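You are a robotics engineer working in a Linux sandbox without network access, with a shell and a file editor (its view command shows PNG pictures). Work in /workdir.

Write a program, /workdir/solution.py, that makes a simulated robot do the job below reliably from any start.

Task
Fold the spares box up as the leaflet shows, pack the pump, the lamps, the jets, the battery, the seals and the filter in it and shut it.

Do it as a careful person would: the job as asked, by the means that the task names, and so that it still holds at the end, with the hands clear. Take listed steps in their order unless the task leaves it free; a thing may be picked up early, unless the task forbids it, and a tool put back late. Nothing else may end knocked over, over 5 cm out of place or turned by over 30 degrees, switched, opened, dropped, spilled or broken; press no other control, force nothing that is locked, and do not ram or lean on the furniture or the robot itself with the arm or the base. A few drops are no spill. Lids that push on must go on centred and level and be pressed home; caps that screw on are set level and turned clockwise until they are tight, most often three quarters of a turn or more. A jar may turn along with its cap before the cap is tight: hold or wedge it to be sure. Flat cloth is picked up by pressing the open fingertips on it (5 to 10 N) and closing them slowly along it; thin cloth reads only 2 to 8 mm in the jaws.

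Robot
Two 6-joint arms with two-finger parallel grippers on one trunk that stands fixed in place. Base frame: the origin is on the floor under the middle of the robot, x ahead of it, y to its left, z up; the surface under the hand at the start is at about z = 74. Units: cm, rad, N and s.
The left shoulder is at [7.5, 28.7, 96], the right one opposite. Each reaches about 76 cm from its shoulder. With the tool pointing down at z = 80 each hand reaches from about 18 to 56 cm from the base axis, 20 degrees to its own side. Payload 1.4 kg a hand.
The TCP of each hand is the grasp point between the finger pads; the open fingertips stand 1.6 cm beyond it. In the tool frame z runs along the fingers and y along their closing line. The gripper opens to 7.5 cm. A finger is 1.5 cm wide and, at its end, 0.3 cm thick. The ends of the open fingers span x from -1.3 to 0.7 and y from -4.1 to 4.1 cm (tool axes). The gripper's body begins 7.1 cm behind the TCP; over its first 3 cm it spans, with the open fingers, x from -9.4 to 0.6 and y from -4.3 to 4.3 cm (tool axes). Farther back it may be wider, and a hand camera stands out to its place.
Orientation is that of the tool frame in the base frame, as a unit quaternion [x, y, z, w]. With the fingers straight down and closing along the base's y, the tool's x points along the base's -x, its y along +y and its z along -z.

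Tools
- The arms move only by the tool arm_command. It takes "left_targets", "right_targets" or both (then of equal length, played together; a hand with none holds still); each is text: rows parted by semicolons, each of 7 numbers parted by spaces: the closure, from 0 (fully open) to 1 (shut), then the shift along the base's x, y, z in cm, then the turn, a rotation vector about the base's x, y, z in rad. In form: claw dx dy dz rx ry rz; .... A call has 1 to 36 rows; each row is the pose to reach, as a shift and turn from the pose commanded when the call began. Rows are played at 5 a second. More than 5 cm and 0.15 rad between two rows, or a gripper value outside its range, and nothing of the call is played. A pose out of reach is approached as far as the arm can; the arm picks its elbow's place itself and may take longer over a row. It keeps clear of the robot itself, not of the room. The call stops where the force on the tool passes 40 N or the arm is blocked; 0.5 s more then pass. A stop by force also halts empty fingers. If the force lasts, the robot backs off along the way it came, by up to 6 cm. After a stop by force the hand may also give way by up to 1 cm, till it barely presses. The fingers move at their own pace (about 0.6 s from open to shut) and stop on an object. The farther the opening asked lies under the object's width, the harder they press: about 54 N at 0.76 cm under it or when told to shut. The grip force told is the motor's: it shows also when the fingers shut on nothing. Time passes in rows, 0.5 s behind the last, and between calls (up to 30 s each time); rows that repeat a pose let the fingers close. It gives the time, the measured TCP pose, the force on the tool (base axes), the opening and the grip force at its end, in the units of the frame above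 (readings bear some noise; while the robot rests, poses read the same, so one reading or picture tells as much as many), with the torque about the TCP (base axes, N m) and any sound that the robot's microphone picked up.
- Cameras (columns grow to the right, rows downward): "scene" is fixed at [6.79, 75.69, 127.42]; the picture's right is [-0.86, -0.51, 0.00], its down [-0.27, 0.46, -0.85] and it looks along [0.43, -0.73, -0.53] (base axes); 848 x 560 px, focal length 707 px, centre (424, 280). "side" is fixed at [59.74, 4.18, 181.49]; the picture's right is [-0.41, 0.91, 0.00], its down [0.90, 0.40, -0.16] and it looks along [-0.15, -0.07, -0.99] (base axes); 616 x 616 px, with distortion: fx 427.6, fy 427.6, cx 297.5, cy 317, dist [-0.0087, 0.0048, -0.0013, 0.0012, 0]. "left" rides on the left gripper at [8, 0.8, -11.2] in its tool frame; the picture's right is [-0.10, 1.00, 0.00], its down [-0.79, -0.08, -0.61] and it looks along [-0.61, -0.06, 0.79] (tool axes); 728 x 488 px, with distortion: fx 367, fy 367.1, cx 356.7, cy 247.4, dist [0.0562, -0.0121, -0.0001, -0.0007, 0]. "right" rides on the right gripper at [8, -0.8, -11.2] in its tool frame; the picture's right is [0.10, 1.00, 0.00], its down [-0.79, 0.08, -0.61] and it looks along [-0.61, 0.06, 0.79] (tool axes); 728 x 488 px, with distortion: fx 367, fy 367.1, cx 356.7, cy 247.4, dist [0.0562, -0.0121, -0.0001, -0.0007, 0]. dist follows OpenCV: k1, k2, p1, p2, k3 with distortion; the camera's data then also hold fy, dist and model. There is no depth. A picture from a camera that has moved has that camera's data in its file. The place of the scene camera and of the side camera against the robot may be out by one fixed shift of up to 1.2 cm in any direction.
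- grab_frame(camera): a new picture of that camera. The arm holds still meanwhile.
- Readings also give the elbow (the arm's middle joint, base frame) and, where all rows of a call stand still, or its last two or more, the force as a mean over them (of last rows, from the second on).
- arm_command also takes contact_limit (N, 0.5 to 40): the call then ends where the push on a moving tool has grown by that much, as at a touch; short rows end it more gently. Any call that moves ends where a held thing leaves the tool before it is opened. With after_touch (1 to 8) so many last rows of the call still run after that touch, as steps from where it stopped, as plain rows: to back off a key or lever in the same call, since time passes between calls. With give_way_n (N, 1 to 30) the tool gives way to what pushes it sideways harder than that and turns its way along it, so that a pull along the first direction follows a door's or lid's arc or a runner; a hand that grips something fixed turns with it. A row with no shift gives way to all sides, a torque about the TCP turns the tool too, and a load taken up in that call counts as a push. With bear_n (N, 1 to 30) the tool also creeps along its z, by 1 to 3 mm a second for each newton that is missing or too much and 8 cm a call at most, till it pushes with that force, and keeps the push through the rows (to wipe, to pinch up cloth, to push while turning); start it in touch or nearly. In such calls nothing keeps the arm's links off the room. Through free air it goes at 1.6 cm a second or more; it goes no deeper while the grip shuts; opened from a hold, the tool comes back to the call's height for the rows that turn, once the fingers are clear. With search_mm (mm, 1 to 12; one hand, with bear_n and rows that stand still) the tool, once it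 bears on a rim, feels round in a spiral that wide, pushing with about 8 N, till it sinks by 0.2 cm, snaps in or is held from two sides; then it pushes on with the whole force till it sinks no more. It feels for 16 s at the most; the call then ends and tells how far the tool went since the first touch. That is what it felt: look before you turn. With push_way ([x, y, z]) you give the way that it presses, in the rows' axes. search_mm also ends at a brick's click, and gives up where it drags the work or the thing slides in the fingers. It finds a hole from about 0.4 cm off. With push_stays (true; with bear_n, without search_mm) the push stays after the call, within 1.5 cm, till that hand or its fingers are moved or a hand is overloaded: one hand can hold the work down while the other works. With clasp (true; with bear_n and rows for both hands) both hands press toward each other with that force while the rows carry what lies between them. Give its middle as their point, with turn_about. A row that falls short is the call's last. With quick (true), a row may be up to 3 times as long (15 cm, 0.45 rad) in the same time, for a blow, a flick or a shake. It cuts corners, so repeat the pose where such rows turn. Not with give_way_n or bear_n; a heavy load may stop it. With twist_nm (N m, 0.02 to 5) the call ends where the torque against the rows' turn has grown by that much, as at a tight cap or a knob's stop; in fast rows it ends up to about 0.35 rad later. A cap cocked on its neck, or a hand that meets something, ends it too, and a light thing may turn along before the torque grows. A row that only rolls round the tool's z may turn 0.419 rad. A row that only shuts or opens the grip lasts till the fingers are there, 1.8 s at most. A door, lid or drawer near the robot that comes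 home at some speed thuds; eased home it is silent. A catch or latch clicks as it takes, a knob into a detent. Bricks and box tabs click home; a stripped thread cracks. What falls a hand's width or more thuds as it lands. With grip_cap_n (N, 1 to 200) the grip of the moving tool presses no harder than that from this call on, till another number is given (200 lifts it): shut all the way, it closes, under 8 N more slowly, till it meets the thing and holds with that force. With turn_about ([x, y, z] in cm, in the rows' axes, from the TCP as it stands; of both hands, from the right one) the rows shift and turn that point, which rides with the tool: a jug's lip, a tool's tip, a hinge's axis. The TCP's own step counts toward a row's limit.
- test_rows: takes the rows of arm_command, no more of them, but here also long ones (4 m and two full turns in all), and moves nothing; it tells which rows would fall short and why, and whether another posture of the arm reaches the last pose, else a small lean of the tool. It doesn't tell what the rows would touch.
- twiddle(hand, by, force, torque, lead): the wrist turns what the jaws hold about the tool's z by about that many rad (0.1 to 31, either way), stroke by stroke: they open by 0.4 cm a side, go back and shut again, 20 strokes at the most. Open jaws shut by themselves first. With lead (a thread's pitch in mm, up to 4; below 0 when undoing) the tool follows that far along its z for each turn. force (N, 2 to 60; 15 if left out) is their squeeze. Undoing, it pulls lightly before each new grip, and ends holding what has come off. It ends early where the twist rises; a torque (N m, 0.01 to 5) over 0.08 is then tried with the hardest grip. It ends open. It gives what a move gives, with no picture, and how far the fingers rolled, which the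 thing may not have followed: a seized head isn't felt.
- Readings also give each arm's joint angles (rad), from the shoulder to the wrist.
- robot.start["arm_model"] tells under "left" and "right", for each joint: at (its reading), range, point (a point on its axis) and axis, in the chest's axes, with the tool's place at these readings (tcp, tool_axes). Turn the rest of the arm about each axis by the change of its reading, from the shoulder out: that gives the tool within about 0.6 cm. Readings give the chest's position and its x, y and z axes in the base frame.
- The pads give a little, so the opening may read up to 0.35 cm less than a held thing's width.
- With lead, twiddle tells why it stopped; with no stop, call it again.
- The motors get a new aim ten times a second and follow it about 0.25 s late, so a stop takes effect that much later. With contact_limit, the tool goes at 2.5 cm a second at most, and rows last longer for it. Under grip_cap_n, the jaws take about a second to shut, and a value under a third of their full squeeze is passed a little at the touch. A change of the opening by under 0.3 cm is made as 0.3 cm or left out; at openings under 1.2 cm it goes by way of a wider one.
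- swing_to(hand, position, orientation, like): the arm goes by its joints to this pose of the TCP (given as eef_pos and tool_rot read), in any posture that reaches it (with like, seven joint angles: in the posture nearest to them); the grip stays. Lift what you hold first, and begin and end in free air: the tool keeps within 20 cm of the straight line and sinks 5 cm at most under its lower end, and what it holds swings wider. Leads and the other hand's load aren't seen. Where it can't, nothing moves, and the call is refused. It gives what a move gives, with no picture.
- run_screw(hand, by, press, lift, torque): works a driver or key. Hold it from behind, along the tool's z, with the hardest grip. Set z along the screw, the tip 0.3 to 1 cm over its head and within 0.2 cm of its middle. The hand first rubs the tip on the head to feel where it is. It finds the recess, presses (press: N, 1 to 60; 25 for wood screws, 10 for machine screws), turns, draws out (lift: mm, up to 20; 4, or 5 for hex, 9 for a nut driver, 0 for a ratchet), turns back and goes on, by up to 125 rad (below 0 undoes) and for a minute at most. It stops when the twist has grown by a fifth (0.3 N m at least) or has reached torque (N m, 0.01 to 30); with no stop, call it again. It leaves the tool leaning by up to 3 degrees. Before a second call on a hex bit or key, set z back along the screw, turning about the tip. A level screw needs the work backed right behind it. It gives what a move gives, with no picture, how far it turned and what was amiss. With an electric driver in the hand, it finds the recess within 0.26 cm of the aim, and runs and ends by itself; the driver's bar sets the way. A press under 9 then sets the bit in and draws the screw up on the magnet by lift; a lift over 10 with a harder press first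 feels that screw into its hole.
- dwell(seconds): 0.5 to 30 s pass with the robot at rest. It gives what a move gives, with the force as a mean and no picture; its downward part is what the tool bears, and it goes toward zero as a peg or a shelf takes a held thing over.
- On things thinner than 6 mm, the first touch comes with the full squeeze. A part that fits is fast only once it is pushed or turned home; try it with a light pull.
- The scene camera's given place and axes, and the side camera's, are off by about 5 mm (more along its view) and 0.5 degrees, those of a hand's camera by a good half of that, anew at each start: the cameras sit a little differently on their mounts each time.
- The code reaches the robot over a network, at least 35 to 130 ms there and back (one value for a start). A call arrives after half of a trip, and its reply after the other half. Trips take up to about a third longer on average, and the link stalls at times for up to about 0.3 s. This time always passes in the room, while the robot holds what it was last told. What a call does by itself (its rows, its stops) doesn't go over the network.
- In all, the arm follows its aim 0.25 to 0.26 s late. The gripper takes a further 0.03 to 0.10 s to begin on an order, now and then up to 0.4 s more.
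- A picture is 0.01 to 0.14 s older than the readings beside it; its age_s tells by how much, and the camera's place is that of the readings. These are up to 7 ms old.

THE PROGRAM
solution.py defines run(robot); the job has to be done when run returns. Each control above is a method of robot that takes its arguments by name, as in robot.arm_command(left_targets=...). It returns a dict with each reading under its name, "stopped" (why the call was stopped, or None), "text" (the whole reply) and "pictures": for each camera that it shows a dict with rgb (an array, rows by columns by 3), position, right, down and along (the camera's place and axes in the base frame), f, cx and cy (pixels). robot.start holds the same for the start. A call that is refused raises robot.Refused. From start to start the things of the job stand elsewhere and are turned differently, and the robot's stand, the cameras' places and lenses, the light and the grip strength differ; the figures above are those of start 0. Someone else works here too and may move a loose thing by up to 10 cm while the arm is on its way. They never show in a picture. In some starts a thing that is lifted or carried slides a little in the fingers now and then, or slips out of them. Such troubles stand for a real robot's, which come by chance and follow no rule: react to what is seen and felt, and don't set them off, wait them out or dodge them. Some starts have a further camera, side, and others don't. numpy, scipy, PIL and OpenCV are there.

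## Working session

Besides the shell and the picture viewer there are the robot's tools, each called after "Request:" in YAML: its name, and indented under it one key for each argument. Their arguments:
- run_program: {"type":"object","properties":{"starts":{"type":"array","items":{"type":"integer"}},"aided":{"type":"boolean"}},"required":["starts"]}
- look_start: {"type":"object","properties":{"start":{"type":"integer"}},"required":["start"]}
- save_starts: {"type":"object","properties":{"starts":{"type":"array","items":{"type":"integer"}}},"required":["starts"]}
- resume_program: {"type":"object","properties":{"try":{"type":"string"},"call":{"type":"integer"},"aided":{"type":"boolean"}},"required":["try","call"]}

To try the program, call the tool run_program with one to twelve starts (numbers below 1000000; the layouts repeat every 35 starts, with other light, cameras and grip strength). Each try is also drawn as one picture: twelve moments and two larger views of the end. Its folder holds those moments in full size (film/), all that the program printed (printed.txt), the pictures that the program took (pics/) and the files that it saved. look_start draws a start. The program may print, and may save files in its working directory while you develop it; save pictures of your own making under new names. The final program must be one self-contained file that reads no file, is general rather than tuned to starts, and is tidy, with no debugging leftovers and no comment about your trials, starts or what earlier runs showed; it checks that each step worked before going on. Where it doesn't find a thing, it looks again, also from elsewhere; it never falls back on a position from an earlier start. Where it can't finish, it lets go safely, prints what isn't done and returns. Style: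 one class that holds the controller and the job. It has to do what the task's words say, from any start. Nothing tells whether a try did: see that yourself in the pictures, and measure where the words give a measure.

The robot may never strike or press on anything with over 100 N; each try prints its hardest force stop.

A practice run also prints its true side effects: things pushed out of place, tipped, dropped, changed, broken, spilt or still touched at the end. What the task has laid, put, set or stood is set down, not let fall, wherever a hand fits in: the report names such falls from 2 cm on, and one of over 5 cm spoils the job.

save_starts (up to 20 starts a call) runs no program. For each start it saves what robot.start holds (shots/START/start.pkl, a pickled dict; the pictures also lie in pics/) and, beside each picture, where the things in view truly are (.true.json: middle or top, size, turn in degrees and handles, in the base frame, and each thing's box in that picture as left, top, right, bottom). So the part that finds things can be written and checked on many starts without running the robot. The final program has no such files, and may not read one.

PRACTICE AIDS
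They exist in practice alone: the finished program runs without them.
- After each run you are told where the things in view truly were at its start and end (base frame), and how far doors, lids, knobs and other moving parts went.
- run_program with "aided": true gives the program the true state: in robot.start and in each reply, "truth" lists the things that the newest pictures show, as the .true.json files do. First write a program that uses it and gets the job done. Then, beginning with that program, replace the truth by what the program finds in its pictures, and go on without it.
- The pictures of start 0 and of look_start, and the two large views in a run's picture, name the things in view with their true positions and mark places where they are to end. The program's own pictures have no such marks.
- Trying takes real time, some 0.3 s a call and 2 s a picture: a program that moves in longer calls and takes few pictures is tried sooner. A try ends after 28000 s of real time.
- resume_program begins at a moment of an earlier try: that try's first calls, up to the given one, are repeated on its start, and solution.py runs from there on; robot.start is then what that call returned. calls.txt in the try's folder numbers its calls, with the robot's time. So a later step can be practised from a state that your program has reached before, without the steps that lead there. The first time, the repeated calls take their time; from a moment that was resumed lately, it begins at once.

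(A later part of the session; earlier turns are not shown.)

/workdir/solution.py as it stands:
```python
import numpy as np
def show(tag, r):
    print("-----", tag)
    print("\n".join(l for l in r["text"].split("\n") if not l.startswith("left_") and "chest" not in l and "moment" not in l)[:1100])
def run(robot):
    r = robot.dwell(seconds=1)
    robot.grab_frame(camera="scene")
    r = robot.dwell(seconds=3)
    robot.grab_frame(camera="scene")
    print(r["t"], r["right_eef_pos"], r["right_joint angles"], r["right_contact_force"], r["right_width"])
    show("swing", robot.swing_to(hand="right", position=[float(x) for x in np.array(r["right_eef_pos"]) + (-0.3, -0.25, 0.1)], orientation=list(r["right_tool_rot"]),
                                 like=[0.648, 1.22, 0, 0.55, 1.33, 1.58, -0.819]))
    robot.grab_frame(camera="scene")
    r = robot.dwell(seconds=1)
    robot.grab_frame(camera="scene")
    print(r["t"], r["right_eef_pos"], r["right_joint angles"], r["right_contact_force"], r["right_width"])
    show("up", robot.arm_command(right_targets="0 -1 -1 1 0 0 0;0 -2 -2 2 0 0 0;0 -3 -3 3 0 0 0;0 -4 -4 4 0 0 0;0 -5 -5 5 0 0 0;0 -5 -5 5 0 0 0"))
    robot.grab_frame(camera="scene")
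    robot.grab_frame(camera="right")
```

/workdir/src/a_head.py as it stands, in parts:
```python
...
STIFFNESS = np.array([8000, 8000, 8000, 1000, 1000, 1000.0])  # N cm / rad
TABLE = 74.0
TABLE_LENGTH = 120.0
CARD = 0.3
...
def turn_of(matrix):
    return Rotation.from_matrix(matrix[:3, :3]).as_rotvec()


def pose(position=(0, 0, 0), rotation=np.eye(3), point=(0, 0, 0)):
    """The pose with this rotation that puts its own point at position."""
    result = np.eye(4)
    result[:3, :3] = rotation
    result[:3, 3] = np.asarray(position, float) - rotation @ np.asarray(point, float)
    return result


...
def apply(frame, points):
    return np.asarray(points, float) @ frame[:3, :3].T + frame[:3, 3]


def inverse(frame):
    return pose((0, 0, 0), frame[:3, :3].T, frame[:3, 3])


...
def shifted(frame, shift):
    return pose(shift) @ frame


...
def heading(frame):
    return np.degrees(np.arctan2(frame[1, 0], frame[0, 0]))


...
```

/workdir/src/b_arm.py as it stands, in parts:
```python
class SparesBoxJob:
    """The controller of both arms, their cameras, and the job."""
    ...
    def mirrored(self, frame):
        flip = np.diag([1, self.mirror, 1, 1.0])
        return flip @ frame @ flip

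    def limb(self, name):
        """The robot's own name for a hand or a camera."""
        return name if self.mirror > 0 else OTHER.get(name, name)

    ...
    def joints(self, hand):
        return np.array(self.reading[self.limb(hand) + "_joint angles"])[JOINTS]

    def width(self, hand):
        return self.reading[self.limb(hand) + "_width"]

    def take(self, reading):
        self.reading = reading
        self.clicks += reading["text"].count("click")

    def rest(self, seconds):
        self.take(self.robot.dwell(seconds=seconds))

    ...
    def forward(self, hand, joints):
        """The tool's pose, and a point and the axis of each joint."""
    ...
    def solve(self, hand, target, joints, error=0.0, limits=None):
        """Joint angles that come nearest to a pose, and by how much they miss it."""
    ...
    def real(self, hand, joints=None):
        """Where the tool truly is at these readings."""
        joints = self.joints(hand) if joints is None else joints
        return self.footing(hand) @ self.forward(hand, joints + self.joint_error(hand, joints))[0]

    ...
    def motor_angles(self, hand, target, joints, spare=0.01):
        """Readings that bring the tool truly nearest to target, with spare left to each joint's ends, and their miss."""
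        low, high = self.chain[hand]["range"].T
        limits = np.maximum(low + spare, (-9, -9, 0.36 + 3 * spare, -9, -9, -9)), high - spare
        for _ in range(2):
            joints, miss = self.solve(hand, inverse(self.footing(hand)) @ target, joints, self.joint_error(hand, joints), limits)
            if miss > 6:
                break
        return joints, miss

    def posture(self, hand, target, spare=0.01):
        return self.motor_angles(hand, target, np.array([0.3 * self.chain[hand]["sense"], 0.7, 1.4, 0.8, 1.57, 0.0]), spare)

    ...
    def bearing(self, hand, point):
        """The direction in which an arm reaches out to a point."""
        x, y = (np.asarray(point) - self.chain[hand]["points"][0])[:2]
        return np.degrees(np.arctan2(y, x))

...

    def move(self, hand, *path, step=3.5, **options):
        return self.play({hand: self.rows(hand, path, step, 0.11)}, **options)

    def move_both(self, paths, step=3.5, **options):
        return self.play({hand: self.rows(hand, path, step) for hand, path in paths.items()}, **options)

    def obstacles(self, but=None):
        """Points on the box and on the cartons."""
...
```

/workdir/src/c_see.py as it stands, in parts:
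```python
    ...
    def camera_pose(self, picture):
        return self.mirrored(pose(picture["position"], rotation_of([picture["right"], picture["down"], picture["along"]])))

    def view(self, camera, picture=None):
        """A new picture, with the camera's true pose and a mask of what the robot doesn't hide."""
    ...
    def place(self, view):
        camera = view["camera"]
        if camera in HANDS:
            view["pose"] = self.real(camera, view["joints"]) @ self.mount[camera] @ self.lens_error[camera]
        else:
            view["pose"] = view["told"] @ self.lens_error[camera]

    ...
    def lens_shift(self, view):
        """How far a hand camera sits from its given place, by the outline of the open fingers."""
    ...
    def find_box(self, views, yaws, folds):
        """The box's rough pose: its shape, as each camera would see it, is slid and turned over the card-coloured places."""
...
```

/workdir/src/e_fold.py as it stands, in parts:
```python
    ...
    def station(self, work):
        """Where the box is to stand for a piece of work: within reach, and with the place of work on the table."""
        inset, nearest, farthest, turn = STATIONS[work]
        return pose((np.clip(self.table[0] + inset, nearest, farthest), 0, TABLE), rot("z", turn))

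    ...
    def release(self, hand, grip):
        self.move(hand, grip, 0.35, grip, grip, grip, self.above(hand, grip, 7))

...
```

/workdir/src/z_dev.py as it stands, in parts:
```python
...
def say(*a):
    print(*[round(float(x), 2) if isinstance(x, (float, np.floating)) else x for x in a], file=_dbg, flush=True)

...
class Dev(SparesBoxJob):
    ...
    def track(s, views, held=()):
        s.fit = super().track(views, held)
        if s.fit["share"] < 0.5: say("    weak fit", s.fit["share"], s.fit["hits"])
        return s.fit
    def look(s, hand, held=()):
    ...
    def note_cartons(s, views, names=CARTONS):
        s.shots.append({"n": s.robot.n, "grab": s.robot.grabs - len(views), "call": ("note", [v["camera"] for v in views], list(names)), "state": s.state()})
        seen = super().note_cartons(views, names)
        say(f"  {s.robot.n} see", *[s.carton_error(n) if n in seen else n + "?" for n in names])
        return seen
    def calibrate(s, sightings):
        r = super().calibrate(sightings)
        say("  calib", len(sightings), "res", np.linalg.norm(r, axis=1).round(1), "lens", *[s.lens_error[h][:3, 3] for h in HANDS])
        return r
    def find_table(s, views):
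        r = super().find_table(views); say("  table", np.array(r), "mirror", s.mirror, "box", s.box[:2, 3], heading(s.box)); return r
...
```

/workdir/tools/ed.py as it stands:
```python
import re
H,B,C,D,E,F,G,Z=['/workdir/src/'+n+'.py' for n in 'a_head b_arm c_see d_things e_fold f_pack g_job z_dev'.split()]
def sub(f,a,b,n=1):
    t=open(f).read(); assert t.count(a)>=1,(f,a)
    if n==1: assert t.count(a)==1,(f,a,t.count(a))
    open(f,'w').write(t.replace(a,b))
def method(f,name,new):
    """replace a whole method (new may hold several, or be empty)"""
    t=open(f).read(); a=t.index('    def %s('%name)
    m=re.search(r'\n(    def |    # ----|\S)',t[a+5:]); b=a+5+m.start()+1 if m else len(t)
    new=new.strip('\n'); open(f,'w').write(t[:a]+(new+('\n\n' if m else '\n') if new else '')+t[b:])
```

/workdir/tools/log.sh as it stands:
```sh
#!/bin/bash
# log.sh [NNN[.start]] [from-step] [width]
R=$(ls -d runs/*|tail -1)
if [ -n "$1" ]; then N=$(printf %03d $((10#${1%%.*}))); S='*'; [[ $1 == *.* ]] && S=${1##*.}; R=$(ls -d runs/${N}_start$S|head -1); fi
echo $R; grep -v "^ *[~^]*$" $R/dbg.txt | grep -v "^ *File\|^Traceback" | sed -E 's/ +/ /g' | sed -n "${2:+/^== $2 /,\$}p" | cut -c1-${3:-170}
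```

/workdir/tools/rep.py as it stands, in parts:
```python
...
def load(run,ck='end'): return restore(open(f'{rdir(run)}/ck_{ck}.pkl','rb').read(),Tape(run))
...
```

```bash
cd /workdir && cat > tmp/r2.py <<'EOF'
import sys;sys.path.insert(0,'/workdir/tools')
from rep import *;from rep import _lineage
P='/workdir/runs/134_start148/pics/'
class Fake:
    class Refused(Exception): pass
    start=pickle.load(open('/workdir/shots/148/start.pkl','rb'))
def pic(n):
    d=json.load(open(P+n+'.json'));d['rgb']=np.array(Image.open(P+n+'.png').convert('RGB'));return d
s=SparesBoxJob(Fake());s.reading=dict(s.reading)
def setj(hand,j):
    a=np.array(s.reading[hand+'_joint angles']);a[JOINTS]=j;s.reading[hand+'_joint angles']=a;s.command[hand]=s.forward(hand,j)[0]
def V(n,width=7.5):
    cam=n.split('_')[1];d=pic(n)
    if cam in HANDS:
        setj(cam,s.solve(cam,s.camera_pose(d)@inverse(s.mount[cam]),np.array([0.3 * s.chain[cam]["sense"], 0.7, 1.4, 0.8, 1.57, 0.0]))[0]);s.reading[cam+'_width']=width
    return s.view(cam,d)
def home(h): setj(h,s.posture(h,s.home(h))[0]);s.reading[h+'_width']=7.5
for h in HANDS: home(h)
N=sorted((f.split('/')[-1][:-4] for f in glob.glob(P+'*.png')),key=lambda n:int(n.split('_')[0]));print(N[:40])
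s.box=s.find_box([V(n) for n in N[:4]],np.arange(0,360,4),s.folds)
end=next(k for k in range(8,40) if N[k].endswith('scene'))
views=[]
for n in N[4:end]:
    if n.endswith('right') and len(views)>4: home('left')
    views.append(V(n))
home('right')
for h in HANDS: s.lens_error[h]=pose(np.median([s.lens_shift(v) for v in views if v['camera']==h],0))
s.calibrate([x for x in map(s.locate_view,views) if x])
for v in views: s.place(v)
s.table=s.find_table(views);print('box',s.box[:2,3],heading(s.box),'table',s.table, s.arm_error)
s.note_cartons(views)
s.box=s.station('far side');s.working=(('side',1),)
for a,w in ((138,7.5),(163,7.5),(178,7.5),(190,7.5),(203,6),(212,4.9),(221,4.9),(227,4.9),(237,4.9),(247,4.9),(254,0.3)):
    s.drift['right']=np.eye(4)
    vs=[V(f'{a}_right',w),V(f'{a+1}_scene')];told=vs[0]['pose']
    f=s.track(vs);s.box,s.folds=pose((*f['box'][:2,3],TABLE),rot('z',heading(f['box']))),f['folds'];s.drift['right']=vs[0]['pose']@inverse(told)
    tip=apply(s.real('right'),TIP)
    print(a,s.box[:2,3],round(heading(s.box),1),round(f['share'],2),round(f['first share'],2),'side',round(s.folds['side',1]),'tip',tip,'drift',tip-apply(inverse(s.drift['right']),tip),np.degrees(turn_of(s.drift['right'])),s.joints('right'))
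    if a==247:
        d={k:v for k,v in s.__dict__.items() if k!='robot'};d['reading']={k:v for k,v in s.reading.items() if k!='pictures'}
        pickle.dump(d,open('/workdir/tmp/s148.pkl','wb'))
print(s.station('far side')[:2,3])
EOF
python3 tmp/r2.py
```

```text
['000_scene', '000_left', '000_right', '000_side', '002_left', '003_right', '004_scene', '005_side', '006_scene', '007_side', '008_left', '009_right', '011_left', '014_left', '016_left', '018_left', '021_left', '023_left', '026_left', '028_left', '030_left', '034_right', '036_right', '039_right', '041_right', '043_right', '046_right', '048_right', '051_right', '053_right', '055_scene', '058_left', '068_left', '071_left', '085_left', '089_right', '099_right', '105_right', '106_scene', '119_right']
box [44.23 -8.06] 45.04181987742605 table (np.float64(22.10000000000001), np.float64(-62.399999999999864), np.float64(59.60000000000187)) {'left': array([ 0.  , -0.02, -0.01, -0.03,  0.04, -0.01, -0.  , -0.  ,  0.  , -1.06,  0.07, -0.37]), 'right': array([ 0.01,  0.02,  0.01,  0.05,  0.02,  0.01,  0.  ,  0.  , -0.  ,  0.63,  0.78,  0.27])}
138 [39.47 -0.14] -4.1 0.8 0.47 side -1 tip [48.75 -7.73 80.1 ] drift [-0.04 -0.01  0.52] [-0.57  0.55 -0.21] [ 0.52  1.14  0.69  1.29  1.51 -0.98]
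163 [39.39  0.18] -4.4 0.81 0.66 side 0 tip [50.37 -7.13 80.33] drift [-0.06 -0.34  0.28] [-0.76  0.91  0.4 ] [ 0.46  1.11  0.72  1.21  1.33 -1.03]
178 [39.5   0.32] -4.2 0.9 0.94 side 20 tip [52.32 -6.72 80.1 ] drift [ 0.04 -0.4   0.27] [-0.41  0.66  0.35] [ 0.46  1.05  0.85  1.04  1.36 -1.02]
190 [39.58  0.35] -3.9 0.88 0.85 side 38 tip [52.2  -6.76 80.1 ] drift [ 0.09 -0.32  0.31] [-0.21  0.52  0.21] [ 0.46  1.03  0.87  1.03  1.36 -1.03]
203 [38.75  1.13] -1.4 0.88 0.91 side 63 tip [50.42 -7.25 81.16] drift [-0.32 -0.53  0.24] [-0.57  0.58  0.44] [ 0.53  1.14  0.64  1.26  1.53 -0.97]
212 [38.83  2.08] -2.1 0.77 0.55 side 78 tip [47.62 -3.05 83.52] drift [-0.11 -0.1   0.06] [-0.48  0.19  0.18] [ 0.63  1.05  0.7   1.26  1.54 -0.91]
221 [38.49  3.18] -1.6 0.72 0.34 side 84 tip [47.39 -2.2  83.94] drift [-0.21 -0.04  0.25] [-0.56  0.42 -0.42] [ 0.64  1.09  0.62  1.31  1.54 -0.9 ]
227 [39.45  0.34] -4.6 0.81 0.73 side 79 tip [49.03 -2.7  83.41] drift [-0.22 -0.68  0.26] [-0.67  0.14 -0.16] [ 0.56  0.95  0.89  1.05  1.36 -0.91]
237 [39.72  0.73] -4.2 0.8 0.78 side 123 tip [51.26 -3.01 84.76] drift [-0.57 -0.98  0.13] [-0.61  0.09  0.38] [ 0.59  1.13  0.51  1.25  1.53 -0.9 ]
247 [37.27  1.1 ] -5.2 0.75 0.63 side 102 tip [50.01 -3.62 81.98] drift [-0.17 -0.63  0.09] [-0.8   0.22  0.81] [ 0.6   1.16  0.55  1.27  1.54 -0.89]
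254 [38.2   1.59] -4.9 0.87 0.52 side 98 tip [47.05 -3.15 73.3 ] drift [ 0.   -0.15 -0.  ] [-0.   -0.03  0.19] [ 0.69  1.51  0.24  1.41  1.7  -0.79]
[39.  0.]
```

```bash
cd /workdir && cat tools/build.py; cat exp/q4.py
```

```text
"""build.py [exp.py|- [RUN[.START]:STEP|RUN[.START]:@CALL ...] [last=N]] : no args -> the final program"""
import sys,glob,base64,zlib,pickle
parts=sorted(glob.glob('src/[a-h]_*.py'))
txt=''.join(open(f).read() for f in parts)
args=[a for a in sys.argv[1:] if '=' not in a];opts=[a for a in sys.argv[1:] if '=' in a]
if args:
    txt+=open('src/z_dev.py').read()
    sts={}
    for f in args[1:]:
        raw=None
        if ':' in f:
            r,k=f.split(':');r,_,sn=r.partition('.');R=glob.glob(f'runs/{int(r):03d}_start{sn or "*"}')[0];f=R+f'/ck_{k}.pkl'
            if k[0]=='@': raw=[h for h in pickle.load(open(R+'/shots.pkl','rb'))['shots'] if h['n']==int(k[1:])][0]['state']
        raw=raw or open(f,'rb').read();d=pickle.loads(raw);sts[d['reading']['t']]=base64.b64encode(zlib.compress(raw)).decode();print('resume',f.split('/ck')[0],'call',d['_n'])
    txt+='\nSTATES = %r\n'%sts+(open(args[0]).read() if args[0]!='-' else 'class Exp(Dev): pass\n')
    txt+=''.join(f'Exp.{o}\n' for o in opts)
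    txt+='''
def run(robot):
    s = Exp(robot, STATES[min(STATES, key=lambda t: abs(t - robot.start["t"]))] if STATES else None)
    try:
        s.exp()
    except Exception:
        say("".join(traceback.format_exc().splitlines(True)[-14:])); print(traceback.format_exc()[-150:])
    s.ck('end')
    pickle.dump({"grabs": s.robot.grabs, "shots": s.shots}, open("shots.pkl", "wb"))
'''
else:
    txt+='\n\ndef run(robot):\n    SparesBoxJob(robot).run()\n'
open('solution.py','w').write(txt);compile(txt,'solution.py','exec');print(len(txt.split('\n')),'lines')
import copy
class Exp(Dev):
    knocked = False
    def mode(s):
        return int(abs(s.robot.start["left_eef_pos"][1]) * 100 + s.robot.start["right_eef_pos"][0] * 100 + 0.5) % 6
    def pack(s, name):
        when, shift, turn = {1: (14, (5, -7), 15), 2: (15, (-4, 4), -12), 3: (17, (1, 8), 15)}.get(s.mode(), (0, 0, 0))
        if s.done == when and not s.knocked:
            s.knocked = True
            box, cartons = s.box, copy.deepcopy(s.cartons)
            place = box[:3, 3] + (*shift, 0); place[0] = max(place[0], s.table[0] + 4.5)
            s.carry(["front"], 0, pose(place, rot("z", heading(box) + turn)))
            say("  MODE", s.mode(), "box moved to", s.box[:2, 3], heading(s.box))
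            s.park("right")
            s.box, s.cartons = box, cartons
        super().pack(name)
```

```bash
cd /workdir && python3 tools/sum.py 127 129 132 | grep -o "| 2@[^|]*| 3@[^|]*| 4@[^|]*" ; grep -h -A2 " bend S+" runs/1{27,29,32}_*/dbg.txt | grep "look r" | grep -o "sh [0-9.,/]*\|S+=[0-9]*([0-9]*)" | paste - - | tr '\n' ';'
```

```text
| 2@74: p SL p p p b | 3@148: | 4@166: p cy p p b cy 
| 2@83: p SL p p [STOP] b | 3@142: | 4@159: p p p p b cy 
| 2@97: p SL p p b | 3@163: cy | 4@187: p p p [STOP] b b 
| 2@72: p SL p p b b cy | 3@152: | 4@170: p p p p b b cy 
| 2@97: p SL p p b | 3@154: | 4@171: p p p p b b 
| 2@59: p SL p p p b | 3@137: | 4@154: p cy p p b 
| 2@75: p SL p p p p p [STOP] b | 3@176: | 4@195: p [STOP] p p [STOP] b 
| 2@91: p SL p p [STOP] [reach] b | 3@162: | 4@179: p p p b cy 
| 2@88: p SL p p p b | 3@171: | 4@194: p [STOP] p [STOP] p [STOP] p cy cy [STOP] p cy b cy 
| 2@86: p SL p p [STOP] b | 3@145: cy | 4@172: p p p p b 
| 2@87: p SL p p p b | 3@159: cy | 4@184: p p [STOP] p p b b 
| 2@77: p SL p p p b | 3@159: cy | 4@186: p cy p p b cy b 
| 2@77: p SL p p b | 3@140: | 4@157: p p p p b cy 
| 2@76: p SL SL p p p p p [reach] b | 3@212: | 4@233: p p p b 
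| 2@87: p SL SL p p [STOP] b [STOP] b b cy | 3@189: | 4@209: p [reach] [reach] p [reach] [reach] [reach] [STOP] p cy [reach] [reach] b 
| 2@75: p SL SL p p b | 3@152: | 4@174: p p p b b 
| 2@97: p SL SL p SL p p p [STOP] b b cy | 3@221: | 4@239: p p [STOP] p b b 
| 2@86: p SL p p b | 3@144: | 4@162: p p p b 
| 2@93: p SL p p SL p b | 3@182: | 4@198: p p p cy p p b 
| 2@61: p SL p p b | 3@125: | 4@142: p p p b cy 
| 2@85: p SL p p p [STOP] b | 3@164: cy | 4@189: p p [STOP] p b b cy 
| 2@59: p SL p p p b | 3@137: cy | 4@163: p p p b 
| 2@64: p SL p p [STOP] b b | 3@133: | 4@152: p p p b cy b 
| 2@74: p SL p p p b b cy | 3@168: | 4@185: p p p p b 
| 2@95: p SL p p b | 3@156: | 4@173: p p p p [STOP] b 
| 2@89: p SL p p b | 3@151: | 4@168: p p p b b 
| 2@72: p SL p p b | 3@134: | 4@151: p p p b cy b 
| 2@70: p SL p p b | 3@130: | 4@148: p p p b 
| 2@86: p SL SL p SL p p b | 3@208: | 4@226: p p p p b 
| 2@75: p SL p p b | 3@138: | 4@156: p p p [STOP] b cy b 
| 2@71: p SL SL p p b | 3@148: | 4@167: p p [STOP] p b cy b 
| 2@87: p SL SL p [STOP] p p b SL b | 3@197: | 4@215: p p p b 
| 2@99: p SL p p b | 3@168: cy | 4@194: p p [STOP] p [STOP] b 
| 2@85: p SL p p [STOP] b | 3@144: cy | 4@171: p p p b b 
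| 2@76: p SL SL p [STOP] p p b b | 3@177: | 4@195: p cy p p b cy 
```

```bash
cd /workdir && cat > tmp/e4.py <<'EOF'
import sys
sys.path.insert(0,'/workdir/tools')
from ed import *
sub(H,'''TABLE = 74.0
''','''STRAIGHT = 0.24  # the elbow's reading when the arm is stretched out
TABLE = 74.0
''')
sub(B,'limits = np.maximum(low + spare, (-9, -9, 0.36 + 3 * spare, -9, -9, -9)), high - spare','limits = np.maximum(low + spare, (-9, -9, STRAIGHT + 0.12 + 3 * spare, -9, -9, -9)), high - spare')
sub(B,'''    def move(self, hand, *path, step=3.5, **options):
        return''','''    def unlock(self, hand):
        """Swing back an elbow that has been pushed through straight, since rows can't bend it from there."""
        for _ in range(3):
            if self.joints(hand)[2] > STRAIGHT + 0.03:
                return
            tool = self.real(hand)
            joints = self.posture(hand, shifted(tool, rot("z", self.bearing(hand, tool[:3, 3])) @ (-2, 0, 1.5)))[0]
            goal = self.mirrored(self.forward(hand, joints)[0])
            self.take(self.robot.swing_to(hand=self.limb(hand), position=goal[:3, 3].tolist(), like=np.insert(joints, 2, 0).tolist(),
                                          orientation=Rotation.from_matrix(goal[:3, :3]).as_quat().tolist()))
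            self.rest(2)
            self.command[hand], self.push[hand], self.watcher = self.forward(hand, self.joints(hand))[0], np.zeros(6), None

    def move(self, hand, *path, step=3.5, **options):
        self.unlock(hand)
        return''')
sub(B,'''    def move_both(self, paths, step=3.5, **options):
''','''    def move_both(self, paths, step=3.5, **options):
        for hand in paths:
            self.unlock(hand)
''')
EOF
python3 tmp/e4.py
cat > tmp/mk.py <<'EOF'
import sys;sys.path.insert(0,'/workdir/tools')
from rep import *
d=pickle.load(open('/workdir/tmp/s148.pkl','rb'))
d['box']=pose((39.4,1.0,TABLE),rot('z',-5));d['folds']=dict.fromkeys(CREASES,0.0);d['folds'].update({('side',1):86,('front ear',1):-8,('back ear',1):-9,('side',-1):9})
d['drift']={h:np.eye(4) for h in HANDS};d['done']=2;d['_n']=229;d['reading']['t']=373.4;d['watcher']=None
for n,p in (('pump',(36.9,42.2)),('lamps',(47.5,40.9)),('filter',(47.2,-39.2))): d['cartons'][n]['pose'][:2,3]=p
pickle.dump(d,open('/workdir/tmp/ck148.pkl','wb'))
EOF
python3 tmp/mk.py
cat > exp/u1.py <<'EOF'
class Exp(Dev):
    def unlock(s, hand):
        if s.joints(hand)[2] <= STRAIGHT + 0.03:
            say("  UNLOCK", hand, s.joints(hand)); s.pic("scene")
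            super().unlock(hand)
            say("  UNLOCKED", hand, s.joints(hand), s.reading["text"][-120:]); s.pic("scene")
    def exp(s):
        s.reading = s.robot.start
        say(s.reading["text"][-700:])
        s.command["right"] = s.forward("right", s.joints("right"))[0]
        s.closure["right"] = 0.3 if s.width("right") > 1 else 1
        if s.closure["right"] == 1: s.release("right", s.aim("right"))
        s.look("right")
        super().exp()
EOF
python3 tools/build.py exp/u1.py tmp/ck148.pkl last=4
```

```text
resume tmp call 229
2301 lines
```

Request:
resume_program:
  try: "runs/134_start148"
  call: 229
  aided: true

```text
start 148: the program ran to its end; ended at 452 s after 51 calls; force stops 0; side effects: spares box lid is still touched; picture: runs/138_start148/film.png
truly, at the start (base frame, cm): spares box middle [45.0, -8.5, 74.1], turned 45.0 degrees; pump middle [35.8, 27.3, 75.0], turned -117.0 degrees; spares box inside top [44.9, -8.4, 74.3], turned 45.0 degrees; lamps middle [57.7, 23.5, 74.8], turned 148.0 degrees; jets middle [55.0, 43.0, 74.9], turned 149.0 degrees; battery middle [36.5, -42.8, 75.0], turned 2.0 degrees; seals middle [36.7, -34.8, 74.8], turned -116.0 degrees; filter middle [51.2, -32.6, 75.0], turned 167.0 degrees; spares box left side middle [35.9, -17.6, 74.1], turned to 0.0 degrees (shut 90.0, open 0.0); spares box left front ear middle [43.6, -25.2, 74.1], turned to -0.0 degrees (shut 90.0, open 0.0); spares box left back ear middle [28.3, -10.0, 74.1], turned to 0.0 degrees (shut 90.0, open 0.0); spares box front wall middle [52.7, -16.2, 74.1], turned to -0.0 degrees (shut 90.0, open 0.0); spares box back wall middle [37.3, -0.9, 74.1], turned to -0.0 degrees (shut 90.0, open 0.0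); spares box wall top middle [54.8, -18.3, 74.1], turned to -0.0 degrees (shut 90.0, open 0.0); spares box inner wall middle [56.9, -20.4, 74.1], turned to -0.0 degrees (shut 90.0, open 0.0); spares box left lid wing middle [21.5, -1.7, 74.1], turned to 0.0 degrees (shut 90.0, open 0.0)
truly, at the end (base frame, cm): spares box middle [39.3, 1.2, 74.2], turned -4.0 degrees; pump middle [36.5, 42.2, 75.0], turned -158.0 degrees; spares box inside top [39.3, 1.4, 74.3], turned -4.0 degrees; lamps middle [47.1, 40.9, 74.8], turned -164.0 degrees; jets middle [55.0, 43.0, 74.9], turned 149.0 degrees; battery middle [36.5, -42.8, 75.0], turned 2.0 degrees; seals middle [36.7, -34.8, 74.8], turned -116.0 degrees; filter middle [46.8, -39.2, 75.0], turned 168.0 degrees; spares box lid middle [40.9, 22.3, 74.1], turned to 0.3 degrees (shut 90.0, open 0.0); spares box back wall middle [40.1, 12.0, 74.2], turned to -0.4 degrees (shut 90.0, open 0.0); spares box right front ear middle [46.0, -7.3, 76.9], turned to 86.1 degrees (shut 90.0, open 0.0); spares box left lid wing middle [29.2, 23.5, 74.2], turned to 1.4 degrees (shut 90.0, open 0.0); spares box right side middle [49.5, 0.4, 76.8], turned to 87.8 degrees (shut 90.0, open 0.0); spares box front wall middle [38.5, -9.6, 74.2], turned to 0.4 degrees (shut 90.0, open 0.0); spares box right lid wing middle [52.6, 21.7, 74.2], turned to 0.2 degrees (shut 90.0, open 0.0); spares box lid flap middle [41.6, 32.1, 74.2], turned to 0.1 degrees (shut 90.0, open 0.0)
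truly, parts that move: spares box left side turns from 90 (shut) to 0 (open) degrees: 0 at the start, 0 to 8.9 on the way, 8.8 at the end; spares box left front ear turns from 90 (shut) to 0 (open) degrees: -0 at the start, -0 to 1.3 on the way, 1 at the end; spares box left back ear turns from 90 (shut) to 0 (open) degrees: 0 at the start, 0 to 0.3 on the way, 0.3 at the end; spares box front wall turns from 90 (shut) to 0 (open) degrees: -0 at the start, -0 to 1 on the way, 0.4 at the end; spares box back wall turns from 90 (shut) to 0 (open) degrees: -0 at the start, -1.2 to 0.9 on the way, -0.4 at the end; spares box wall top turns from 90 (shut) to 0 (open) degrees: -0 at the start, -0 to 0.9 on the way, 0.8 at the end; spares box inner wall turns from 90 (shut) to 0 (open) degrees: -0 at the start, -0 to 0.7 on the way, 0.7 at the end; spares box left lid wing turns from 90 (shut) to 0 (open) degrees: 0 at the start, 0 to 1.4 on the way, 1.4 at the end
```

```bash
cd /workdir; tools/log.sh "" "" 200
```

```text
runs/138_start148
.0
left_joint angles: [-0.017, 0.136, 0.0, 1.607, 1.452, 1.52, -0.003]
left_elbow: [11.62, 30.1, 122.2]
right_eef_pos: [47.67, -2.75, 81.63]
right_tool_rot: [-0.668, 0.744, -0.006, 0.001]
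right_contact_force: [-2.2, -1.4, 0.1]
right_moment: [0.02, 0.02, 0.04]
right_width: 5.22
right_grip_force: 0.1
right_joint angles: [0.648, 1.452, 0.0, 0.099, 1.587, 1.581, -0.819]
right_elbow: [28.5, -13.0, 99.1]
right joints allow a turn about the tool's z of: [0.0, 0.0]
chest position: [-0.0, -0.01, 96.0]
chest axes: [[1.0, 0.0, 0.0001], [0.0, 1.0, 0.0], [-0.0001, 0.0, 1.0]]
stops so far: 7, the hardest at 40 N
stopped in row 6 (right hand): the arm was blocked; the commanded pose is now the measured one
 UNLOCK right [ 0.65 1.47 0.09 1.57 1.58 -0.82]
 UNLOCKED right [ 0.65 1.08 0.79 1.24 1.58 -0.81] [0.01, -0.01, 96.0]
chest axes: [[1.0, 0.0, 0.0], [0.0, 1.0, 0.0], [0.0, 0.0, 1.0]]
stops so far: 7, the hardest at 40 N
 229 look r (38.3,1.8,-5) sh 0.98,0.94/595 dr 0.1,-0.7,0.5 err -0.7,0.5,0.1 S+=87(87) 
== 2 the right side call 249 t 388
 249 t=388 bend right S+
 250 look r (38.3,1.7,-5) sh 0.45,0.77/238 dr -0.5,-0.1,-0.1 err -0.7,0.4,0.2 S+=91(87) 
 259 look r (38.5,1.5,-4) sh 0.37,0.74/239 dr -0.4,-0.1,0.0 err -0.8,0.3,-0.2 S+=87(88) 
== 3 the right front ear call 262 t 416
 264 look l (38.5,1.6,-4) sh 0.98,0.93/264 dr -0.7,-0.1,-0.1 err -0.8,0.4,-0.4 
 270 look r (38.5,1.7,-4) sh 0.97,0.93/252 dr 0.2,-0.7,0.6 err -0.8,0.5,-0.4 
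 277 look r (38.5,1.6,-4) sh 1.00,0.93/225 dr 0.4,-0.7,0.6 err -0.8,0.4,-0.3 F+=97(86) 
== 4 end call 280 t 452
```

```bash
cd /workdir; python3 tools/build.py; grep -n "say(\|truth\|open(\|pickle" solution.py; wc -l solution.py; python3 -c "import ast;ast.parse(open('solution.py').read())"; diff solution.py old/solution_134.py
```

```text
2109 lines
2108 solution.py
21d20
< STRAIGHT = 0.24  # the elbow's reading when the arm is stretched out
448c447
<         limits = np.maximum(low + spare, (-9, -9, STRAIGHT + 0.12 + 3 * spare, -9, -9, -9)), high - spare
---
>         limits = np.maximum(low + spare, (-9, -9, 0.36 + 3 * spare, -9, -9, -9)), high - spare
580,592d578
<     def unlock(self, hand):
<         """Swing back an elbow that has been pushed through straight, since rows can't bend it from there."""
<         for _ in range(3):
<             if self.joints(hand)[2] > STRAIGHT + 0.03:
<                 return
<             tool = self.real(hand)
<             joints = self.posture(hand, shifted(tool, rot("z", self.bearing(hand, tool[:3, 3])) @ (-2, 0, 1.5)))[0]
<             goal = self.mirrored(self.forward(hand, joints)[0])
<             self.take(self.robot.swing_to(hand=self.limb(hand), position=goal[:3, 3].tolist(), like=np.insert(joints, 2, 0).tolist(),
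<                                           orientation=Rotation.from_matrix(goal[:3, :3]).as_quat().tolist()))
<             self.rest(2)
<             self.command[hand], self.push[hand], self.watcher = self.forward(hand, self.joints(hand))[0], np.zeros(6), None
< 
594d579
<         self.unlock(hand)
598,599d582
<         for hand in paths:
<             self.unlock(hand)
```

```bash
cd /workdir; ls runs | tail -20; ls runs/134_start142 runs/134_start142/film; cat runs/134_start142/printed.txt; cat runs/134_start145/printed.txt
```

```text
132_start118
132_start120
132_start121
132_start126
133_start110
134_start140
134_start141
134_start142
134_start143
134_start144
134_start145
134_start146
134_start147
134_start148
134_start149
134_start150
134_start152
135_start148
137_start148
138_start148
runs/134_start142:
calls.txt
film
film.png
pics
printed.txt
solution.py

runs/134_start142/film:
00_0s.png
01_141s.png
02_372s.png
03_498s.png
04_650s.png
05_758s.png
06_842s.png
07_927s.png
08_1051s.png
09_1142s.png
10_1181s.png
11_1222s.png
The box is folded, packed and shut.
Once more, since the box doesn't stay in its place.
The box is folded, packed and shut.
```

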